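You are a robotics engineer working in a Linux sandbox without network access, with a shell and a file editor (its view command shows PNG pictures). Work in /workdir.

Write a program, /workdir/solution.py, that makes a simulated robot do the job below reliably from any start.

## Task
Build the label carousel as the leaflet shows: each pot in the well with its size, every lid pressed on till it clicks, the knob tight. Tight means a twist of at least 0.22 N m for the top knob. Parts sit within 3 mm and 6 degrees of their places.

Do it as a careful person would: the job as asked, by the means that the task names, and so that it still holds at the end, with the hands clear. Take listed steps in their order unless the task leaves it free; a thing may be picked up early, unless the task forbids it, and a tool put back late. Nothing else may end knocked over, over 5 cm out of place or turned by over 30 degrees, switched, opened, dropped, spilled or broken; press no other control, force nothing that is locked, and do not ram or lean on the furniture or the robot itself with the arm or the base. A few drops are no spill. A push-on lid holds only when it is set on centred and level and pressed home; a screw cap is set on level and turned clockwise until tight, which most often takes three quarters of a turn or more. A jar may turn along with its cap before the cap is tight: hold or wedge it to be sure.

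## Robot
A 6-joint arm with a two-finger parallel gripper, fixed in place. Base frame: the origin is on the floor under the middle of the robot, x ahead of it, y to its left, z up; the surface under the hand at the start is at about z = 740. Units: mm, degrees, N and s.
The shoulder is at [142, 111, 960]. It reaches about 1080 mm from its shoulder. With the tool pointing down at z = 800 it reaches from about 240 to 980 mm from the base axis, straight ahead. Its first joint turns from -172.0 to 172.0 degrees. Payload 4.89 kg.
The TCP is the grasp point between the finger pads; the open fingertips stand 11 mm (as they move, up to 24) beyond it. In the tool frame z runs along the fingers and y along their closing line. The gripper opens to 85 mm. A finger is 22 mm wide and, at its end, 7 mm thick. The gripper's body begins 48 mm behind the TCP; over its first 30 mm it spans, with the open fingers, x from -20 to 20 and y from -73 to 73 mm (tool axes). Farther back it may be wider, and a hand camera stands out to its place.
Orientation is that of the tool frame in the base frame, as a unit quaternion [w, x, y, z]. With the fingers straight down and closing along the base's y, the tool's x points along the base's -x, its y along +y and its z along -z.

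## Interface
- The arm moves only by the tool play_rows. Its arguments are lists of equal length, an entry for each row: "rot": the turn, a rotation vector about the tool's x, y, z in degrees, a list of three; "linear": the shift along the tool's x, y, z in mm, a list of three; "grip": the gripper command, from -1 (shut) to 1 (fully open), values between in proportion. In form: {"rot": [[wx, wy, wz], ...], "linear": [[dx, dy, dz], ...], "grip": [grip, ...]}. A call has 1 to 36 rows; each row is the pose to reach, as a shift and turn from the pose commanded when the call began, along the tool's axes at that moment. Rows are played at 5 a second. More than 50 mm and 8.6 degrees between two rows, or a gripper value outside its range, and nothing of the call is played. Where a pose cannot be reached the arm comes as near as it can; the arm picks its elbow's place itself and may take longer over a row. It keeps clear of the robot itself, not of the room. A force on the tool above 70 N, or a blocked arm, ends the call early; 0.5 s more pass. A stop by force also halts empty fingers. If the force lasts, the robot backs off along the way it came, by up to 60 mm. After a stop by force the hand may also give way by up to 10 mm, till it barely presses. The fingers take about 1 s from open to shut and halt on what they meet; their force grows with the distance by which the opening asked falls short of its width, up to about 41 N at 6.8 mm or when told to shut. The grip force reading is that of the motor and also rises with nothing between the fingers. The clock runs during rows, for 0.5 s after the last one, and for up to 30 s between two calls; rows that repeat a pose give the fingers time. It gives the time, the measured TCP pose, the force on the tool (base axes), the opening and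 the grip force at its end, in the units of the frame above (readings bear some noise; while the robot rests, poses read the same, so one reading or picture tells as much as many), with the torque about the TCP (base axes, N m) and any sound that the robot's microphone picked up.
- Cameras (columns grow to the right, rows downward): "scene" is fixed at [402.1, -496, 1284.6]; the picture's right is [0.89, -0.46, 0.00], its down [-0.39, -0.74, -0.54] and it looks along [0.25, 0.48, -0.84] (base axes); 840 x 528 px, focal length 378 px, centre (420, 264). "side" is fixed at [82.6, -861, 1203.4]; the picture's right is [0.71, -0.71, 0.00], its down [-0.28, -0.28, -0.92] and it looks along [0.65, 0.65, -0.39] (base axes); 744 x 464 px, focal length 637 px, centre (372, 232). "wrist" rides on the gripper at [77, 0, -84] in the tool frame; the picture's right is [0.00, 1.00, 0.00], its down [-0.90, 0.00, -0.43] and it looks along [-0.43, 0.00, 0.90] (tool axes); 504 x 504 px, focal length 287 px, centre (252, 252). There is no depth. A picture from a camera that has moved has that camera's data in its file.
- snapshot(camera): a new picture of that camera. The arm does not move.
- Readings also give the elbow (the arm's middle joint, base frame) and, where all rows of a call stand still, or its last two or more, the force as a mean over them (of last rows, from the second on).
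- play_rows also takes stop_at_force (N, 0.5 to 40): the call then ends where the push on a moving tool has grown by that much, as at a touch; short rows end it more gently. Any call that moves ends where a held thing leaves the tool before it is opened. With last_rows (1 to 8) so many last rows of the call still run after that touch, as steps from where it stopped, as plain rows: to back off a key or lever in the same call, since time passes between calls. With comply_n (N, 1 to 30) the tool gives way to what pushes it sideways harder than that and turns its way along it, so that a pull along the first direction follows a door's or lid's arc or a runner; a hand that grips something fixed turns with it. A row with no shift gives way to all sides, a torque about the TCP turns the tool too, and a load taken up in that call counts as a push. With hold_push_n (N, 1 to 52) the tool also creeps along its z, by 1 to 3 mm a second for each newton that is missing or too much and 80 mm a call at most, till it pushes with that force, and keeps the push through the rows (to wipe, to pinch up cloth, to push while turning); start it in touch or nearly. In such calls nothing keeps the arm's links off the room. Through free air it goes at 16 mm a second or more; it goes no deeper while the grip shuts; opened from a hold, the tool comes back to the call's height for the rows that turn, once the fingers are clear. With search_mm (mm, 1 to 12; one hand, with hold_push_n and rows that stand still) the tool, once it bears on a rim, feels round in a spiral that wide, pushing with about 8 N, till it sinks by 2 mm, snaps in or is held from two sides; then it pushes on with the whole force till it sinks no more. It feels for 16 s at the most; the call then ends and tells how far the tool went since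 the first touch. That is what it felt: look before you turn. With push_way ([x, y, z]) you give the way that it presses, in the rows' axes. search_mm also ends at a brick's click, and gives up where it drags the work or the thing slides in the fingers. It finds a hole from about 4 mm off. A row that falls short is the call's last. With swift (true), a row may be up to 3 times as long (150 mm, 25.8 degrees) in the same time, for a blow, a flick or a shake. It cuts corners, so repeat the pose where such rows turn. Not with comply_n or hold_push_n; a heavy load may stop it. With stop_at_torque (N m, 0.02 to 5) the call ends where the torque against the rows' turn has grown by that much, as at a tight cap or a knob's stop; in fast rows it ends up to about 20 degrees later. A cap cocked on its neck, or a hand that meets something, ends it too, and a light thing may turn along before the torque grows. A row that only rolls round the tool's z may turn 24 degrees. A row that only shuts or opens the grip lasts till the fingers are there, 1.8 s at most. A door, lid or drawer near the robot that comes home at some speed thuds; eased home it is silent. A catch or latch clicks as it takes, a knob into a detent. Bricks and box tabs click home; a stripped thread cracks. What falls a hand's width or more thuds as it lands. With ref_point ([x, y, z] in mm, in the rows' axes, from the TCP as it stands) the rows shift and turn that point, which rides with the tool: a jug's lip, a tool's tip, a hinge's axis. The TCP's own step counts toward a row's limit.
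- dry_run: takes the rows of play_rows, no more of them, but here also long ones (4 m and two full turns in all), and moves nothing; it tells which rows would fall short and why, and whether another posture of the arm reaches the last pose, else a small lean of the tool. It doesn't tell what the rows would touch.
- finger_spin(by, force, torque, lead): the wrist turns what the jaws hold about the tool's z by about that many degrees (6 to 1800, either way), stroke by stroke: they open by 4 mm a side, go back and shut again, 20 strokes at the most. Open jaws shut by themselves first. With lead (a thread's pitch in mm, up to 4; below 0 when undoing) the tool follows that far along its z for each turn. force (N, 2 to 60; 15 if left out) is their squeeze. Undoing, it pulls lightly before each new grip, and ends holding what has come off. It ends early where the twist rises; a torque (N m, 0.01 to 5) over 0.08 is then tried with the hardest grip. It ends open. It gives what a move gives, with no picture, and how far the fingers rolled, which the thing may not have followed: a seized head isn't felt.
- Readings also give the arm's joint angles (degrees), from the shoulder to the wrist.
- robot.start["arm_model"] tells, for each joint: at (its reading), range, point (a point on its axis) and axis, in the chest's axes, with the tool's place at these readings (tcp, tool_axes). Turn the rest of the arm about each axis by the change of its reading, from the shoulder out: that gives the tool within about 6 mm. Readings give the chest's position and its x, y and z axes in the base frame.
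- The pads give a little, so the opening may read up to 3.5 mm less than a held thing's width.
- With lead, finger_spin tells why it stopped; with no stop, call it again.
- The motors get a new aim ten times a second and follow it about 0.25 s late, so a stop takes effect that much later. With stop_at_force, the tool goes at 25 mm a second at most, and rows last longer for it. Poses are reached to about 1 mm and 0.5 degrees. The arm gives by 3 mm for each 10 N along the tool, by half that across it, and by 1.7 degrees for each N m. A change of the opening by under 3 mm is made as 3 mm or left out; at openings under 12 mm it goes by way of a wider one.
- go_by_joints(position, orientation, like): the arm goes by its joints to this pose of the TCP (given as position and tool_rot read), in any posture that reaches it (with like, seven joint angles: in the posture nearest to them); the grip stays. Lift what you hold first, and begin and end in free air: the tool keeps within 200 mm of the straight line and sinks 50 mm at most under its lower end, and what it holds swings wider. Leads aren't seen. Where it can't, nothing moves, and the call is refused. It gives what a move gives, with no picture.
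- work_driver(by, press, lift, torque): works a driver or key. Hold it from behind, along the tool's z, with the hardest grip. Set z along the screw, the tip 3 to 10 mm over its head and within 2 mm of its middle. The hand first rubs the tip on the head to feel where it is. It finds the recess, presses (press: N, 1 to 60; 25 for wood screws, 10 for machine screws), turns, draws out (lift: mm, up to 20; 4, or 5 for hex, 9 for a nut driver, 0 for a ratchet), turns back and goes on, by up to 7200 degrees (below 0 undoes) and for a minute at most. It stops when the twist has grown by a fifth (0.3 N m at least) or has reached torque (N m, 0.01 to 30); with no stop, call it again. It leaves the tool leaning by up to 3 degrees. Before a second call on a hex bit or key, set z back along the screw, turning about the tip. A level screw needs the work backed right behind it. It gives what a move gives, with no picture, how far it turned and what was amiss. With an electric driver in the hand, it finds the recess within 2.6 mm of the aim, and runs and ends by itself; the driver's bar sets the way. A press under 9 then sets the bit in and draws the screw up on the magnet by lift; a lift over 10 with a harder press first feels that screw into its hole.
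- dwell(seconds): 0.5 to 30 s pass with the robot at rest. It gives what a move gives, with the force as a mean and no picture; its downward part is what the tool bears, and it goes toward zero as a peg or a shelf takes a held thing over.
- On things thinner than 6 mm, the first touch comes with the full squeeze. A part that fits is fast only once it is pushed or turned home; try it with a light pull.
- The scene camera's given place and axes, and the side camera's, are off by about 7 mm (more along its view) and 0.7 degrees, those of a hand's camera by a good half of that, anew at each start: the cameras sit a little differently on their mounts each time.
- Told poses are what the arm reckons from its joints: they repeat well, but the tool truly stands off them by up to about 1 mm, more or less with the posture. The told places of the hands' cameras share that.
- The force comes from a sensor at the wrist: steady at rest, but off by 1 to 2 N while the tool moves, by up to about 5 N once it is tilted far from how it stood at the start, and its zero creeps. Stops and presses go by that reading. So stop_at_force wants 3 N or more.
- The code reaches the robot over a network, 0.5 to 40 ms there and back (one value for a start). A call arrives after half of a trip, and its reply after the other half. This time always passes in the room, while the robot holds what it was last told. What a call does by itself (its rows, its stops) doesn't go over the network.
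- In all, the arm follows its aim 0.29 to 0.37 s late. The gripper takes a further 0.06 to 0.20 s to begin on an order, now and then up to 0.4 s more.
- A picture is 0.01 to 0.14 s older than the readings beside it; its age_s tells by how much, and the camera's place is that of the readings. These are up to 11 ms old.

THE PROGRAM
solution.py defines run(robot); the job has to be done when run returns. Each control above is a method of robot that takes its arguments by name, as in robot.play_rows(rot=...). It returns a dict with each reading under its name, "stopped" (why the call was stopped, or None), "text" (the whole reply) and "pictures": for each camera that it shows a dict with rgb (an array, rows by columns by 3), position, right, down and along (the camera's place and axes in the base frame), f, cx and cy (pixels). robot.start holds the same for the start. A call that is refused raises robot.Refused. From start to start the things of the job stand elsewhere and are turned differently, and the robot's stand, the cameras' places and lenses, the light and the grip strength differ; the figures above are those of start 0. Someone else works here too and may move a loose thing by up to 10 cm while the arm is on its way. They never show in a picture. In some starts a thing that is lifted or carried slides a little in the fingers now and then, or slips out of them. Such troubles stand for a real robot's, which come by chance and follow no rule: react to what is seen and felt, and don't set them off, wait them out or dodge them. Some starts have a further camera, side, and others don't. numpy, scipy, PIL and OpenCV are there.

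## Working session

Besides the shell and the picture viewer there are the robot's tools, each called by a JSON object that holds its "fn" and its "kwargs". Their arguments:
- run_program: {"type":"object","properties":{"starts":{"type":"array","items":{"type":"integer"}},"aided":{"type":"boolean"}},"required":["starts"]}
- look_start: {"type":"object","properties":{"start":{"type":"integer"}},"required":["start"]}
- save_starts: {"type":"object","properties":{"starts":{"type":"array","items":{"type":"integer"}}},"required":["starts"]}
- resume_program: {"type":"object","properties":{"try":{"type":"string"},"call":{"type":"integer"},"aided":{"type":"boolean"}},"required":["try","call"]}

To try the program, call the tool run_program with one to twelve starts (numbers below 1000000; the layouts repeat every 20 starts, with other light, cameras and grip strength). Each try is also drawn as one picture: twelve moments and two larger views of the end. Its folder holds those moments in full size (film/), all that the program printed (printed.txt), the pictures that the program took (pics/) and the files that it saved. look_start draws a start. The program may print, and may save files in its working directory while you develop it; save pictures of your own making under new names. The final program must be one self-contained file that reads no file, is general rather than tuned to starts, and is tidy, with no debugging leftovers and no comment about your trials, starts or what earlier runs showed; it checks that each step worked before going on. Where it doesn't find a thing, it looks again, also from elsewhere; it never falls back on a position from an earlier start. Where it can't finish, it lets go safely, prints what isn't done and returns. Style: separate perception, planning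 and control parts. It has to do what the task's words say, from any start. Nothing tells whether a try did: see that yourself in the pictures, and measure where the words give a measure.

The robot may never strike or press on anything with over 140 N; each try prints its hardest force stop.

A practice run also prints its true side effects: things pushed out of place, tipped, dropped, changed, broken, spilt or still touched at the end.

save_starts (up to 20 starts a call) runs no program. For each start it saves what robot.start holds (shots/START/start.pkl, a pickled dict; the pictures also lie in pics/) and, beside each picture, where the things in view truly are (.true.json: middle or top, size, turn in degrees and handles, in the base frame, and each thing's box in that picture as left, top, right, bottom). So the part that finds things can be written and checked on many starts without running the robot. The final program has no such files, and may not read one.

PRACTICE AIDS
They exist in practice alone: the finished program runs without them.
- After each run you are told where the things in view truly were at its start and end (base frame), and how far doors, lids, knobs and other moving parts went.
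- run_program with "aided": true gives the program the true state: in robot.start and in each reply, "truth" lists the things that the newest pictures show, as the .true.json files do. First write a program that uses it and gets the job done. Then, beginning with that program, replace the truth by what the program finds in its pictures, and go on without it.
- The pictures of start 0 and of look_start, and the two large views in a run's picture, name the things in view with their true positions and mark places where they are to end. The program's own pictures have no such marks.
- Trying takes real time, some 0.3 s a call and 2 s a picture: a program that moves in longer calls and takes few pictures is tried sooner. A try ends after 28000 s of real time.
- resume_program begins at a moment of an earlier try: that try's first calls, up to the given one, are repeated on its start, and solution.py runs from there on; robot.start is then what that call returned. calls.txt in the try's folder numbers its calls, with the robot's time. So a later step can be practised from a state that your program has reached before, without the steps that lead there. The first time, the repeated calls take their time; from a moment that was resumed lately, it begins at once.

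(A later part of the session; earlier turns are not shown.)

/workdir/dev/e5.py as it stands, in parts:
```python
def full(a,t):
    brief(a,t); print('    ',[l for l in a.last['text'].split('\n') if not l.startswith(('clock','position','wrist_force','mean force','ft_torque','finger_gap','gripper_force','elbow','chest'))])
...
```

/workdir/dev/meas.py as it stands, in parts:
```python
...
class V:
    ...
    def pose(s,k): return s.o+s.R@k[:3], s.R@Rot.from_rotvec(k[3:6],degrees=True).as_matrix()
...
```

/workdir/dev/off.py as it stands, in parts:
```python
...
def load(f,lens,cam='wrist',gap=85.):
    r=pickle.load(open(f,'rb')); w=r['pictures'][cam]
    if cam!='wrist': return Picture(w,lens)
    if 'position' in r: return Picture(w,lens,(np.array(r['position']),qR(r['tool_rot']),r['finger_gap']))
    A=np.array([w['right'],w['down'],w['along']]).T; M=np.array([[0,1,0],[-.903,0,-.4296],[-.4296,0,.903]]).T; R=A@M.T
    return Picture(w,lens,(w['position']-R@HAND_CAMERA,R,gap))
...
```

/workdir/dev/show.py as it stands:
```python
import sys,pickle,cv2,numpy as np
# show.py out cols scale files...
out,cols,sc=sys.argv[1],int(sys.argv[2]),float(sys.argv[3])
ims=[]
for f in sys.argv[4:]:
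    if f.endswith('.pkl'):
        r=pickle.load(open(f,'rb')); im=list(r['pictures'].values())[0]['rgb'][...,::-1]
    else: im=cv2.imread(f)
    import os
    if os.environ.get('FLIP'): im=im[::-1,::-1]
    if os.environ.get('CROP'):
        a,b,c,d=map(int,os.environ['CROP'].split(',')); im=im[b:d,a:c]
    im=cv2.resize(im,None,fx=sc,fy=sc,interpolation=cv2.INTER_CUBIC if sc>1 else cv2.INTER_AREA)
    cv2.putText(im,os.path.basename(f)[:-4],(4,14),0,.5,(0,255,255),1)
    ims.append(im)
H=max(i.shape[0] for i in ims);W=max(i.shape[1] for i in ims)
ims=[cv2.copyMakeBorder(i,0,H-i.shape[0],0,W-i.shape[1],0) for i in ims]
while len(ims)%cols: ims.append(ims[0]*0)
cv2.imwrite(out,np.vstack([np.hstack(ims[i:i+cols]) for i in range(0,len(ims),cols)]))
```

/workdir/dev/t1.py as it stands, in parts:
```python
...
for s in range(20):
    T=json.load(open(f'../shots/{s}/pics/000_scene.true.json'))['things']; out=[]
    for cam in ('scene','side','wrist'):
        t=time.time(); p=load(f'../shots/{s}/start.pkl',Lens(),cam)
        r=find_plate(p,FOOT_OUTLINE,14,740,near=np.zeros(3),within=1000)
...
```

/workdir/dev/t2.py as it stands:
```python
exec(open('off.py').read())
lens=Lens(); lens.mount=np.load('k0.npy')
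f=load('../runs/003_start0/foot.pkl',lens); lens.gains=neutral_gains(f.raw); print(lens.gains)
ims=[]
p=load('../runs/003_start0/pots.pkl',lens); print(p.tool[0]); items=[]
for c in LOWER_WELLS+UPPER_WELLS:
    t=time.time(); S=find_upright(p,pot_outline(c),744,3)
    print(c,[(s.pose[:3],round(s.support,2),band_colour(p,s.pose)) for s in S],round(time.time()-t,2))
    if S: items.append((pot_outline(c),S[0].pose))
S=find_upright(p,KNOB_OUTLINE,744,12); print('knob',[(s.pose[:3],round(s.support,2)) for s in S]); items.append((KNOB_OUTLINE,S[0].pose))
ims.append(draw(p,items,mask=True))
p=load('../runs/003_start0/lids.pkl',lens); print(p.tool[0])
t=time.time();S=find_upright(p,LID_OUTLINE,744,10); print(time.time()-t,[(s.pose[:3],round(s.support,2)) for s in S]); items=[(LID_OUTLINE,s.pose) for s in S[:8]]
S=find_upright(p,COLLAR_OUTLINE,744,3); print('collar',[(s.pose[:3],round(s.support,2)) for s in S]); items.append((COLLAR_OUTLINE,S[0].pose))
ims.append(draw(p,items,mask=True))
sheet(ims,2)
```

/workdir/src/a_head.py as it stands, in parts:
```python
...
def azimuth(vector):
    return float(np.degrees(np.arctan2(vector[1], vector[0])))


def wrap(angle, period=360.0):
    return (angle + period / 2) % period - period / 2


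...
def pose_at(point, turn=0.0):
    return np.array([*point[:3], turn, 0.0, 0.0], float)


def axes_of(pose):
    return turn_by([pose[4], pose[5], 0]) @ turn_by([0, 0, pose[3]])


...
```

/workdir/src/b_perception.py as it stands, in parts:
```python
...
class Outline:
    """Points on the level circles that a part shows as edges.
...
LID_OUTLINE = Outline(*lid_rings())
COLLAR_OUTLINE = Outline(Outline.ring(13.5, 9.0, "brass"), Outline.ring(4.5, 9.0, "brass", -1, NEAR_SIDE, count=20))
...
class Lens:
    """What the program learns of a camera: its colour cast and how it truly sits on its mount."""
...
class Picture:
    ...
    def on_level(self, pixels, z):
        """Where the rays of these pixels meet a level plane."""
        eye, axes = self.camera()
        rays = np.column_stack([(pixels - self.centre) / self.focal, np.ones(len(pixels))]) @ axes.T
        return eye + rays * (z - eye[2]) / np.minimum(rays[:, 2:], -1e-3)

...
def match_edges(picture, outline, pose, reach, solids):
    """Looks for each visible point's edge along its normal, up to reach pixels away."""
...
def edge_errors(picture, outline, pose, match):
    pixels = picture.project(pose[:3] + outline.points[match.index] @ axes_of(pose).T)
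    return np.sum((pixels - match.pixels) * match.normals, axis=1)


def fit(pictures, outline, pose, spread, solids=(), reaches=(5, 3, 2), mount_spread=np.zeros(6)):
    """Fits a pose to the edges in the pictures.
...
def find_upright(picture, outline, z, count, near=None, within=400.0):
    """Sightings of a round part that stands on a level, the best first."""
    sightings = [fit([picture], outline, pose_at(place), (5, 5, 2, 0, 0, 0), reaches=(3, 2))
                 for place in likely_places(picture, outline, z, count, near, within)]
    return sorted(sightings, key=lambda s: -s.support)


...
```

View /workdir/tmp/a.png

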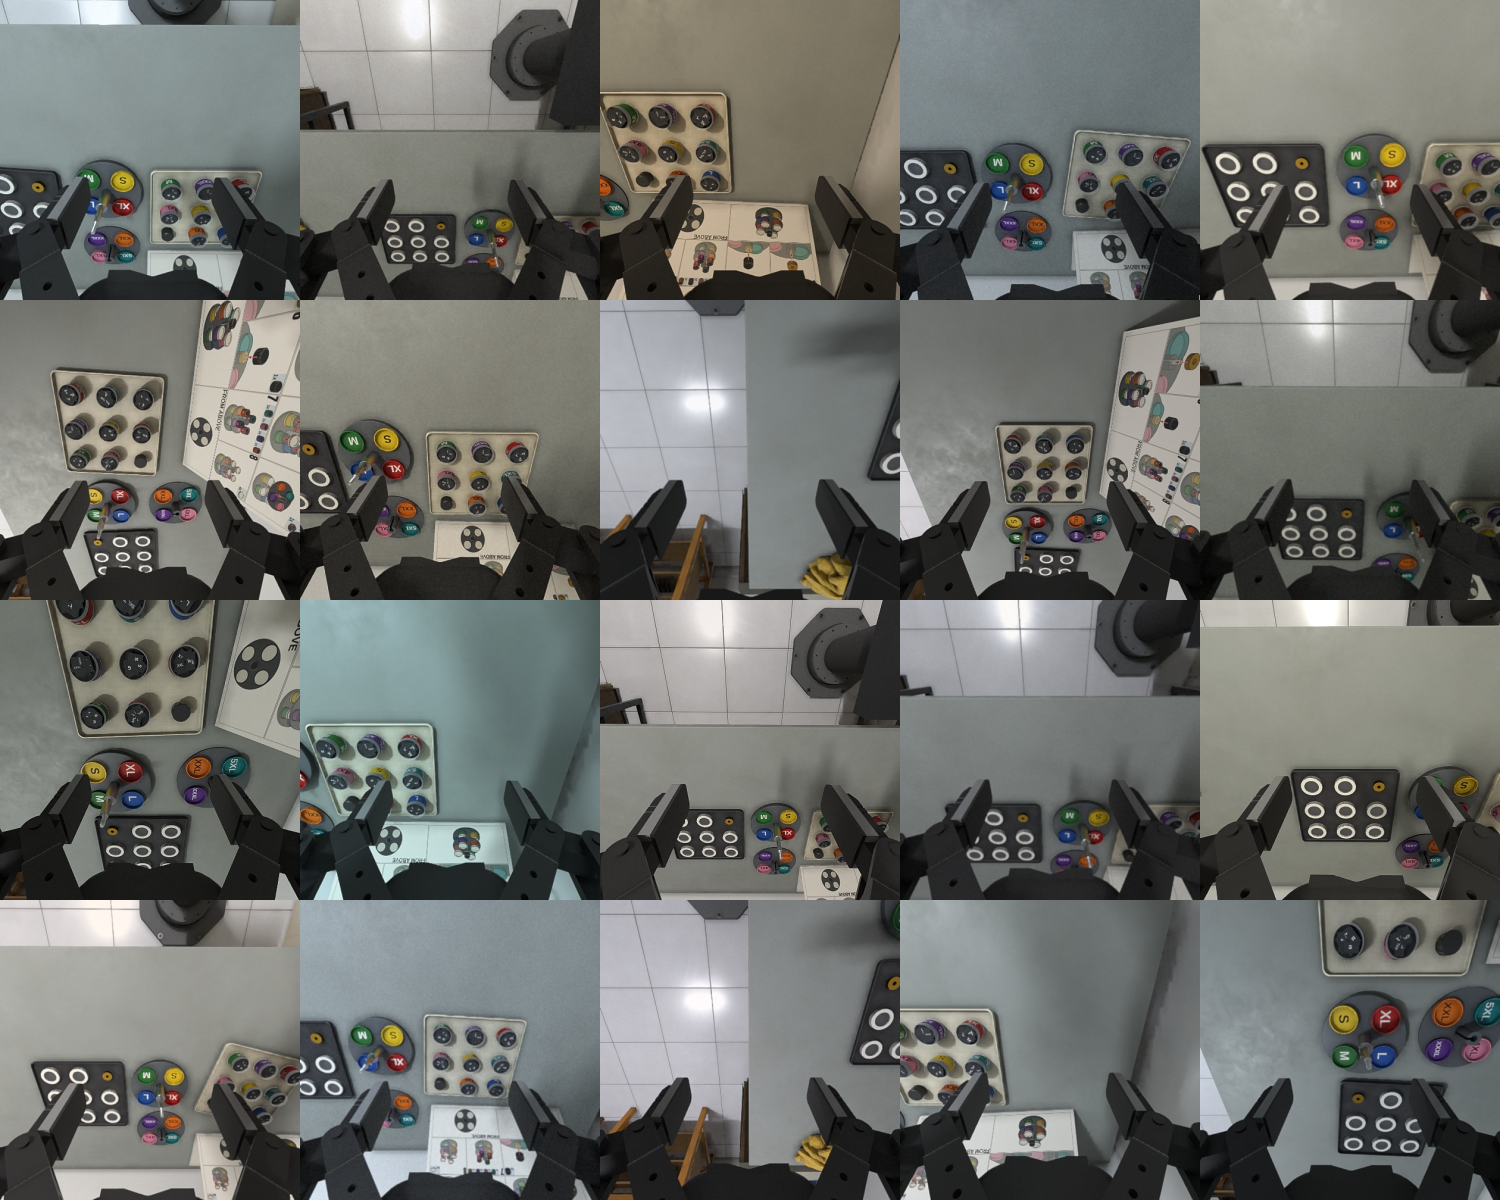

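```bash
cd /workdir/dev; python -c "
import numpy as np; k=np.load('k0.npy'); print(k); np.save('m0.npy',k[:6])"; sed -i 's/k0.npy/m0.npy/' t2.py; python t2.py
```

```text
[-1.35152927e+00  2.47537268e+00  6.99741018e-01  1.76920410e-01
  1.53847477e-01 -2.21186687e-01  6.40274816e+02 -2.23167487e+02
 -3.83922678e+00  5.59693203e+01  2.72701317e+01  7.61519188e+02
  7.61728564e+02]
[0. 0. 0.]
[679.88  14.59 880.29]
red [(array([624.45,  96.46, 744.13]), 0.94, 'red'), (array([703.62, -67.4 , 745.8 ]), 0.94, 'pink'), (array([784.6 ,  14.13, 744.63]), 0.82, 'orange')] 0.26
yellow [(array([704.97,  14.3 , 743.79]), 0.96, 'yellow'), (array([623.24,  87.2 , 743.38]), 0.24, None), (array([764.8 ,  14.72, 743.69]), 0.17, None)] 0.21
green [(array([624.71, -68.42, 743.11]), 0.8, 'green'), (array([624.48,  96.72, 743.36]), 0.28, 'red'), (array([704.83,  96.6 , 743.48]), 0.27, 'teal')] 0.21
blue [(array([786.11,  97.35, 742.43]), 0.95, 'blue'), (array([624.48,  96.72, 743.36]), 0.28, 'red'), (array([704.94, -68.23, 743.78]), 0.27, 'pink')] 0.21
teal [(array([705.42,  97.13, 742.43]), 0.83, 'teal'), (array([624.48,  96.72, 743.36]), 0.28, 'red'), (array([624.65, -68.39, 743.52]), 0.27, 'green')] 0.21
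orange [(array([785.96,  14.32, 742.78]), 0.96, 'orange'), (array([ 806.8 , -185.85,  744.41]), 0.49, 'orange'), (array([761.97,  15.55, 743.59]), 0.24, None)] 0.22
purple [(array([623.23,  87.14, 743.46]), 0.23, None), (array([761.86,  15.65, 743.61]), 0.21, None), (array([624.64, -55.94, 743.76]), 0.16, None)] 0.22
pink [(array([705.01, -68.27, 743.53]), 0.94, 'pink'), (array([624.86,  97.61, 742.45]), 0.76, 'red'), (array([624.65, -68.39, 743.52]), 0.27, 'green')] 0.22
knob [(array([785.05, -68.11, 742.29]), 0.93), (array([780.04,  96.52, 743.77]), 0.57), (array([713.46,  11.15, 744.58]), 0.48), (array([715.86,  31.19, 745.06]), 0.47), (array([621.06, 104.82, 743.18]), 0.47), (array([630.96, -73.87, 744.57]), 0.47), (array([647.01, -47.58, 743.44]), 0.45), (array([719.72, -48.24, 743.88]), 0.42), (array([714.49, -75.05, 742.79]), 0.41), (array([779.98,  14.61, 744.56]), 0.41), (array([712.36, 105.37, 743.11]), 0.39), (array([643.22,  30.64, 744.32]), 0.36)]
[ 679.63 -450.67  899.44]
0.1680619716644287 [(array([ 693.23, -558.24,  742.66]), 1.0), (array([ 619.6 , -469.7 ,  741.45]), 1.0), (array([ 786.56, -400.19,  742.57]), 1.0), (array([ 613.  , -552.05,  742.21]), 1.0), (array([ 699.95, -476.11,  742.07]), 1.0), (array([ 706.81, -393.54,  741.58]), 0.96), (array([ 779.74, -482.35,  742.96]), 0.95), (array([ 772.55, -564.18,  743.57]), 0.32), (array([ 650.59, -566.96,  743.69]), 0.2), (array([ 774.28, -439.99,  742.98]), 0.14)]
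collar [(array([ 625.88, -388.18,  745.51]), 1.0), (array([ 798.99, -210.52,  744.15]), 0.47), (array([ 636.54, -373.86,  744.16]), 0.1)]
```

View /workdir/tmp/a.png

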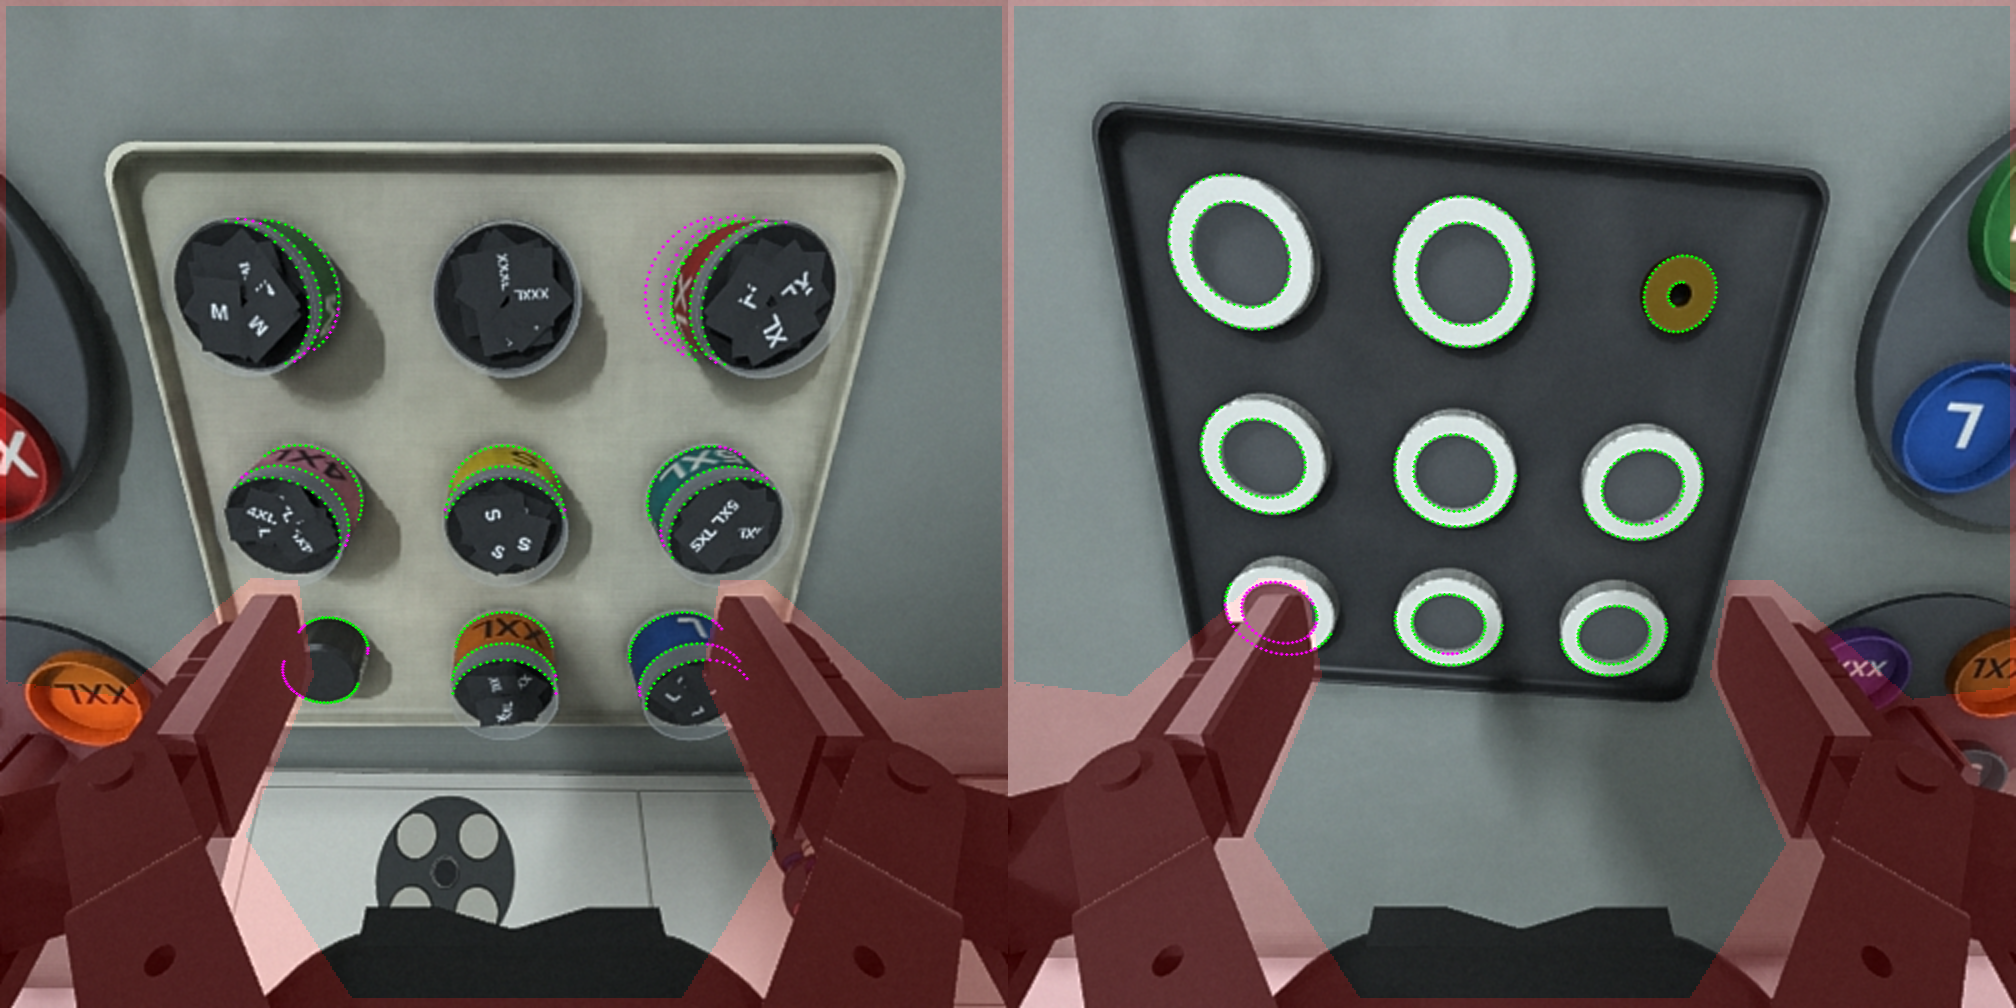

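```bash
cd /workdir/dev; cat > t3.py <<'E'
exec(open('off.py').read())
lens=Lens(); lens.mount=np.load('m0.npy')
p=load('../runs/003_start0/lids.pkl',lens)
def rect(a,b,h):
    t=np.linspace(-.85,.85,16); P=[];O=[]
    for s in (1,-1):
        P+=[(s*a,u*b,h) for u in t]+[(u*a,s*b,h) for u in t]; O+=[(s,0,0)]*16+[(0,s,0)]*16
    n=len(P); return Outline((np.array(P),np.array(O,float),np.full(n,-1),np.zeros(n,int),np.full(n,'light',dtype='U8')))
c=np.array([(1093,100),(1830,170),(1693,700),(1190,665)])/2-[504,0]
for z in (750,752,756): print(z,p.on_level(c,z))
for h in (10,12,14,16):
  best=[]
  for a in range(116,136,2):
    for b in range(116,136,2):
        r=fit([p],rect(a,b,h),pose_at([700,-476,740],-5),(8,8,0,4,0,0),reaches=(8,4,2)); best.append((round(r.support,2),a,b,r.pose[:4]))
  print(h,sorted(best,key=lambda x:-x[0])[:3])
for s in range(20):
    T=json.load(open(f'../shots/{s}/pics/000_scene.true.json'))['things']
    lens=Lens(); p=load(f'../shots/{s}/start.pkl',lens,'scene')
    S=[x for x in find_upright(p,LID_OUTLINE,744,10,near=np.array(T[0]['centre']),within=600) if x.support>.6]
    col=find_upright(p,COLLAR_OUTLINE,744,3,near=np.array(T[0]['centre']),within=600)
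    c=np.mean([x.pose[:3] for x in S+col[:1]],axis=0); c[2]=740
    best=[]
    for a in range(118,134,2):
      for b in range(118,134,2):
        r=fit([p],rect(a,b,12),pose_at(c,T[0]['yaw']+90),(8,8,0,6,0,0),reaches=(10,5,2)); e=edge_errors(p,rect(a,b,12),r.pose,match_edges(p,rect(a,b,12),r.pose,2,())); best.append((round(float(np.mean(np.minimum(e**2,1))+1-r.support),3),a,b,r.pose[:2]-c[:2],round(r.pose[3]-T[0]['yaw']-90)))
    F=pose_at(T[0]['centre'],T[0]['yaw']+90); A=axes_of(F)
    print(s,len(S),sorted(best,key=lambda x:x[0])[0], 'lids',(A.T@(c-F[:3]))[:2],'pots',(A.T@(np.mean([t['centre'] for t in T[2:10]],axis=0)-F[:3]))[:2],'tier',(A.T@(T[1]['centre']-F[:3]))[:2],wrap(T[1]['yaw']-T[0]['yaw']))
E
python t3.py
```

```text
750 [[ 565.   -593.06  750.  ]
 [ 584.79 -338.8   750.  ]
 [ 831.73 -353.35  750.  ]
 [ 808.25 -617.27  750.  ]]
752 [[ 565.34 -591.85  752.  ]
 [ 584.97 -339.77  752.  ]
 [ 829.79 -354.2   752.  ]
 [ 806.52 -615.86  752.  ]]
756 [[ 566.03 -589.44  756.  ]
 [ 585.32 -341.7   756.  ]
 [ 825.92 -355.88  756.  ]
 [ 803.05 -613.03  756.  ]]
10 [(1.0, 124, 130, array([ 699.98, -475.98,  740.  ,   -4.62])), (0.95, 118, 130, array([ 694.03, -475.48,  740.  ,   -4.61])), (0.95, 126, 130, array([ 699.85, -475.98,  740.  ,   -4.61]))]
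12 [(0.82, 124, 128, array([ 699.12, -476.37,  740.  ,   -4.02])), (0.74, 118, 134, array([ 694.61, -470.48,  740.  ,   -4.6 ])), (0.73, 124, 134, array([ 699.32, -470.71,  740.  ,   -4.12]))]
14 [(1.0, 122, 128, array([ 698.47, -475.56,  740.  ,   -4.61])), (0.8, 118, 128, array([ 694.46, -475.21,  740.  ,   -4.59])), (0.8, 120, 128, array([ 696.47, -475.41,  740.  ,   -4.61]))]
16 [(0.67, 122, 128, array([ 697.78, -474.91,  740.  ,   -3.94])), (0.64, 120, 132, array([ 697.24, -470.25,  740.  ,   -4.63])), (0.63, 120, 126, array([ 696.84, -474.66,  740.  ,   -4.68]))]
0 10 (0.711, 118, 126, array([4.47, 1.71]), 0) lids [  62.66 -136.39] pots [ 36.62 250.41] tier [214.04   6.95] 4.0
1 9 (0.653, 118, 118, array([2.14, 8.96]), 5) lids [  68.45 -185.7 ] pots [ 27.48 259.63] tier [216.44  15.92] 9.0
2 10 (0.805, 128, 120, array([-13.97,  -4.48]), 3) lids [  85.75 -129.72] pots [ 44.78 264.97] tier [213.45  19.46] 9.0
3 10 (0.839, 126, 122, array([-12.52,   3.71]), 2) lids [  81.21 -129.45] pots [ -1.46 267.49] tier [205.8    9.19] -2.0
4 10 (0.688, 128, 128, array([ -0.46, -10.44]), -3) lids [  52.17 -160.65] pots [ 59.91 254.31] tier [215.87  -7.54] -6.0
5 8 (0.279, 132, 126, array([4.54, 5.77]), 5) lids [  36.87 -257.26] pots [ 12.75 254.48] tier [212.12   0.4 ] 4.0
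6 10 (0.824, 124, 118, array([-19.11,   3.1 ]), -5) lids [  76.39 -138.12] pots [ 75.36 260.63] tier [218.86   4.74] -2.0
7 8 (0.214, 126, 130, array([-4.87,  3.12]), -3) lids [  30.86 -236.18] pots [ 57.06 256.9 ] tier [219.53 -14.35] -10.0
8 8 (0.209, 126, 132, array([-3.69,  3.07]), -6) lids [  62.45 -251.43] pots [ 64.77 250.14] tier [211.8  -9.4] 2.0
9 10 (0.742, 126, 130, array([ 10.89, -14.53]), -3) lids [  42.88 -171.5 ] pots [ 67.02 247.08] tier [249.45 -17.08] 3.0
10 5 (1.184, 132, 122, array([ 5.19, 13.31]), 4) lids [-51.01 -21.92] pots [ 51.17 259.9 ] tier [229.09   3.  ] 0.0
11 10 (0.837, 126, 118, array([-5.21,  2.08]), 0) lids [  47.23 -167.23] pots [ 28.   242.25] tier [203. -14.] -3.0
12 10 (0.738, 126, 124, array([ -5.44, -12.25]), -3) lids [  62.12 -153.11] pots [ 69.65 258.96] tier [217.33   0.63] -4.0
13 10 (0.726, 126, 118, array([12.47,  0.64]), 4) lids [  49.9  -140.45] pots [ 27.85 252.05] tier [207.14   2.84] 3.0
14 9 (0.678, 124, 126, array([5.77, 7.09]), -1) lids [  35.79 -174.73] pots [ 41.43 253.57] tier [230.86 -10.03] 5.0
15 10 (0.842, 124, 118, array([-10.39,  -6.46]), 1) lids [  51.68 -117.69] pots [ -1.32 283.4 ] tier [194.78  14.4 ] 1.0
16 9 (0.673, 126, 120, array([-12.2 ,   4.68]), -1) lids [  66.78 -200.72] pots [ 30.38 255.25] tier [230.  -1.] 2.0
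17 8 (0.036, 130, 132, array([-2.45,  4.84]), -3) lids [  48.9 -253.9] pots [ 45.08 251.11] tier [231.73 -11.14] -4.0
18 10 (0.7, 124, 118, array([-17.48,   2.46]), -2) lids [  52.4  -134.44] pots [ 46.3 265.8] tier [219.18   1.35] 1.0
19 8 (0.27, 122, 124, array([ 7.82, -4.03]), -3) lids [  67.78 -253.07] pots [ 40.   255.25] tier [198.  11.] 0.0
```

```bash
cd /workdir/dev; python show.py ../tmp/b.png 4 0.9 ../runs/005_start0/{p_grip,p_w,p_done,l_grip,l_w,l_done}.pkl ../runs/006_start0/{t_lift,t_over,c_lift,c_over,k_lift,k_over}.pkl
```

```text
(no output)
```

View /workdir/tmp/b.png

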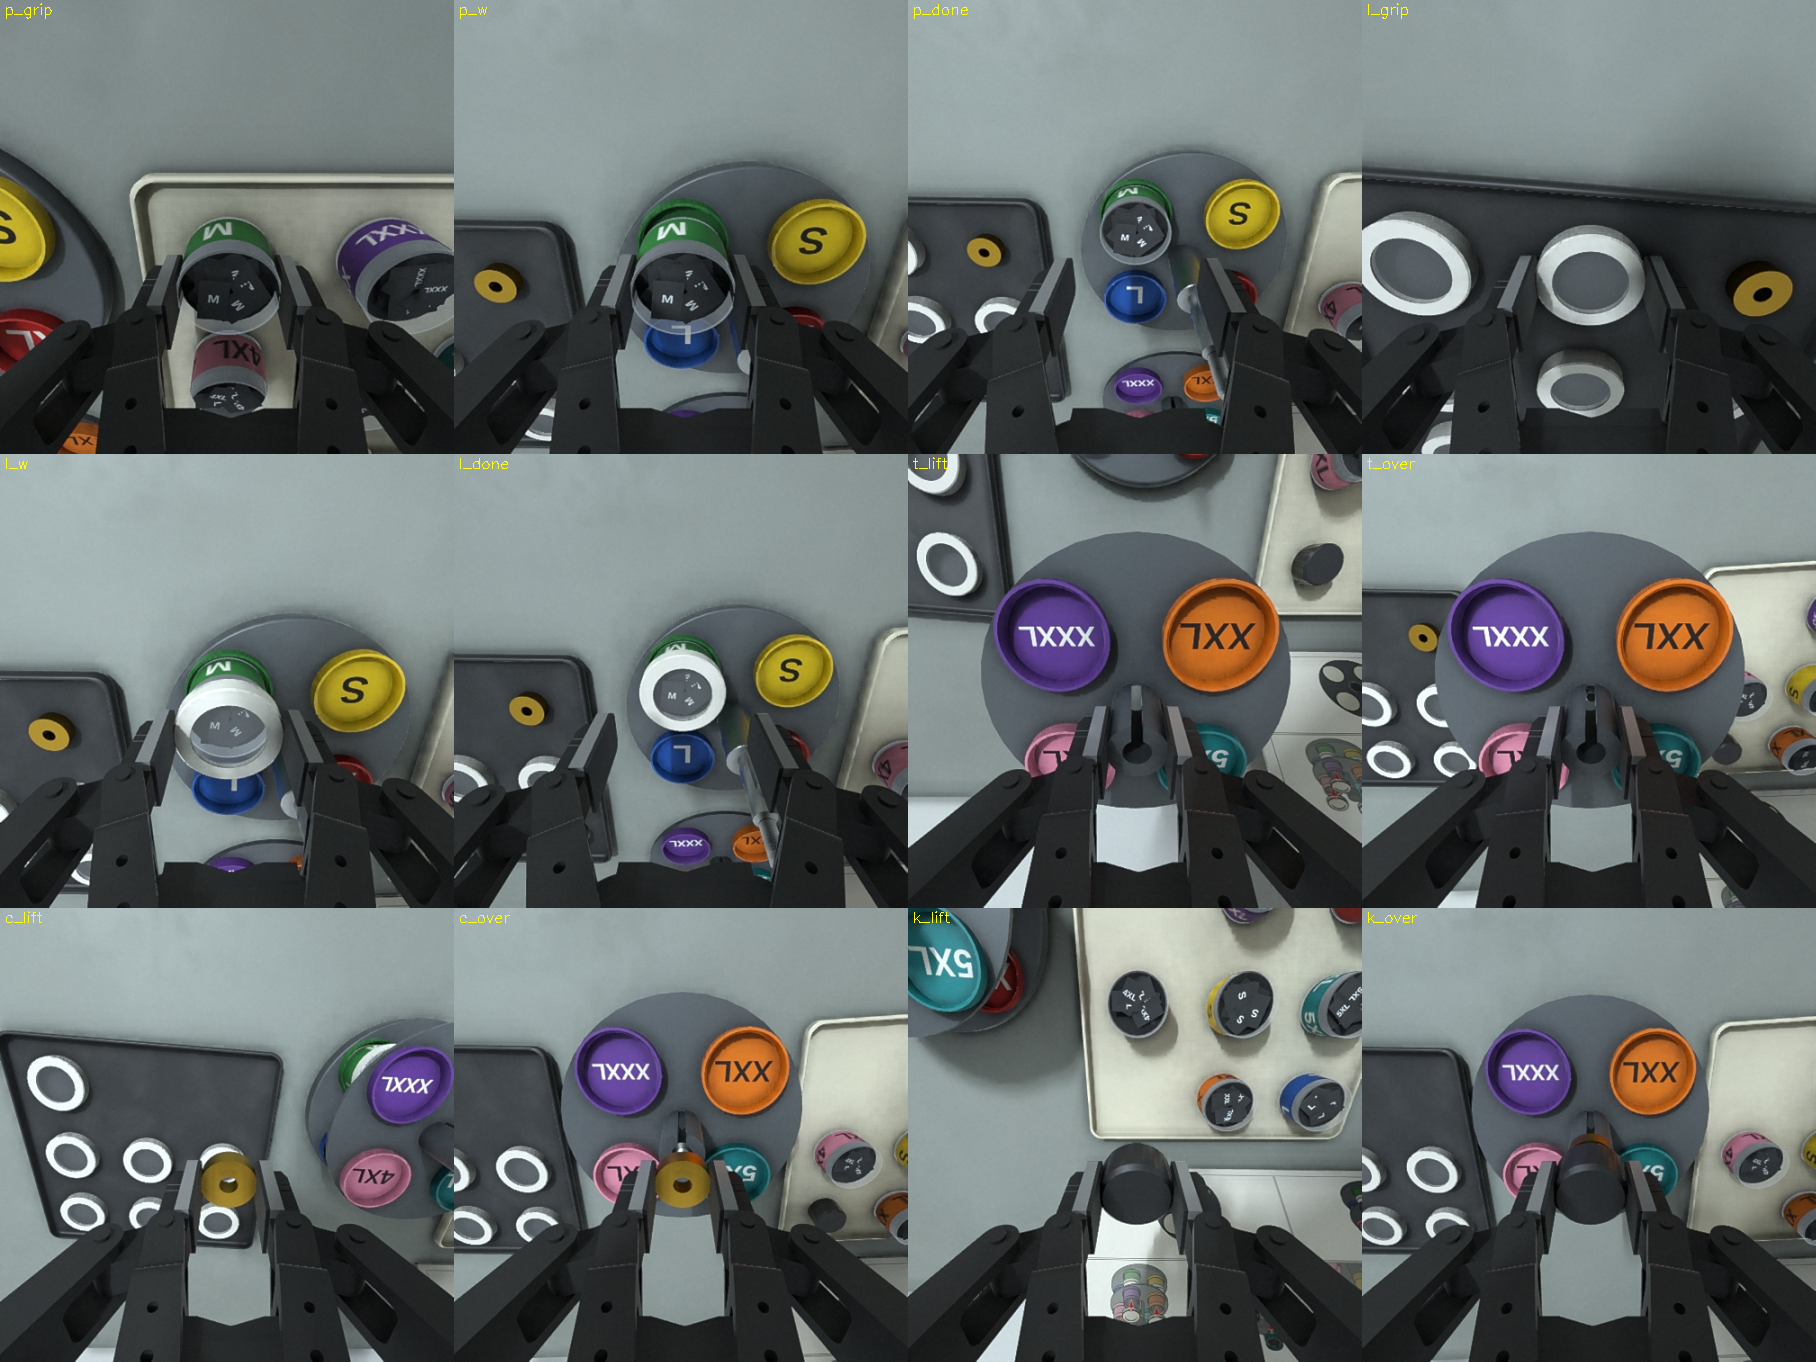

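```bash
cd /workdir/dev; python - <<'E'
exec(open('off.py').read())
for s in range(20):
    T=json.load(open(f'../shots/{s}/pics/000_scene.true.json'))['things']
    d=lambda t: round(np.hypot(t['centre'][0]-60,t['centre'][1]))
    j1=lambda t: round(azimuth([t['centre'][0]-60,t['centre'][1]])-np.degrees(np.arcsin(134/d(t))))
    print(s,'foot',d(T[0]),j1(T[0]),T[0]['yaw']+90,'tier',d(T[1]),'pots',min(map(d,T[2:10])),max(map(d,T[2:10])),'lids',min(map(d,T[10:])),max(map(d,T[10:])), 'J1',min(map(j1,T)),max(map(j1,T)))
E
grep -h -i -E "heard|stopped|sank|since the first" ../runs/00[5-9]_start0/printed.txt ../runs/010_start0/printed.txt | cut -c1-330 | awk 'NR%6==1' | head -20
```

```text
0 foot 622 -33 -4.0 tier 828 pots 565 731 lids 686 843 J1 -55 -3
1 foot 587 -48 -5.0 tier 777 pots 465 631 lids 678 854 J1 -64 -13
2 foot 658 -48 -2.0 tier 835 pots 518 688 lids 748 924 J1 -63 -16
3 foot 623 -40 -2.0 tier 811 pots 491 658 lids 692 861 J1 -58 -8
4 foot 648 -38 2.0 tier 848 pots 566 727 lids 718 886 J1 -56 -7
5 foot 593 45 88.0 tier 784 pots 459 619 lids 665 842 J1 25 78
6 foot 656 -48 4.0 tier 833 pots 518 688 lids 748 924 J1 -63 -16
7 foot 576 48 94.0 tier 776 pots 476 638 lids 643 815 J1 28 83
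8 foot 652 44 92.0 tier 837 pots 527 696 lids 745 916 J1 28 75
9 foot 650 -47 3.0 tier 868 pots 518 688 lids 748 924 J1 -63 -16
10 foot 623 40 91.0 tier 814 pots 472 645 lids 714 891 J1 25 74
11 foot 581 -30 0.0 tier 781 pots 515 691 lids 619 782 J1 -55 1
12 foot 616 -52 3.0 tier 791 pots 468 639 lids 715 893 J1 -66 -17
13 foot 661 -46 -3.0 tier 843 pots 518 688 lids 748 924 J1 -63 -16
14 foot 571 -43 1.0 tier 783 pots 466 627 lids 642 816 J1 -63 -8
15 foot 616 -26 -1.0 tier 806 pots 518 734 lids 636 790 J1 -50 10
16 foot 637 -43 0.0 tier 843 pots 510 670 lids 713 886 J1 -61 -12
17 foot 557 47 93.0 tier 768 pots 450 611 lids 643 815 J1 28 83
18 foot 581 -33 2.0 tier 789 pots 515 691 lids 619 782 J1 -55 1
19 foot 598 45 90.0 tier 768 pots 475 639 lids 688 859 J1 28 78
touch: t10.1 p[480.4, -222.6, 751.2] cmd[480.4, -222.6, 751.2] F[0.1, 0.3, 0.4] T[-0.03, 0.0, 0.01] gap85.0 gf0.3 stop=stopped in row 27: the force on the tool changed by as much as was asked; the commanded pose now lies on the row's line, as far along as the tool got ["stopped in row 27: the force on the tool changed by as much
touch: t86.5 p[598.0, -259.4, 817.8] cmd[598.0, -259.4, 817.8] F[0.5, 1.0, 0.7] T[-0.13, 0.03, 0.01] gap30.1 gf0.1 ['stopped in row 17: the force on the tool changed by as much as was asked; the commanded pose now lies on the r'] ['stopped in row 17']
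{'stopped': None, 'clock': 229.1, 'position': [640.1, -222.7, 892.7], 'tool_rot': [-0.007, 1.0, -0.031, -0.002], 'wrist_force': [0.2, 1.1, -0.2], 'mean force': [0.07, 0.75, -0.23], 'ft_torque': [-0.13, 0.04, 0.01], 'finger_gap': 50.8, 'gripper_force': 0.2, 'joint angles': [-33.7, 24.8, 0.0, 97.7, 121.8, 89.4, 149.8], 'elbow': [2
    search 120.7 off [-2.5  2. ] bottom 761.6 rot [-0.1 -0.2 -1.5] [-1.7, 1.2, 7.8] ['the tool went since the first touch: [0.5, 2.7, 0.0]']
    search 283.0 off [-1.1  0.7] bottom 865.8 rot [-0.1 -0.3  0.2] [0.6, -0.2, 0.4] ['the tool went since the first touch: [-0.7, 2.8, -1.9]', 'stopped in row 5: it sank and bears again, or is held from two sides; the commanded pose is now the measured one']
```

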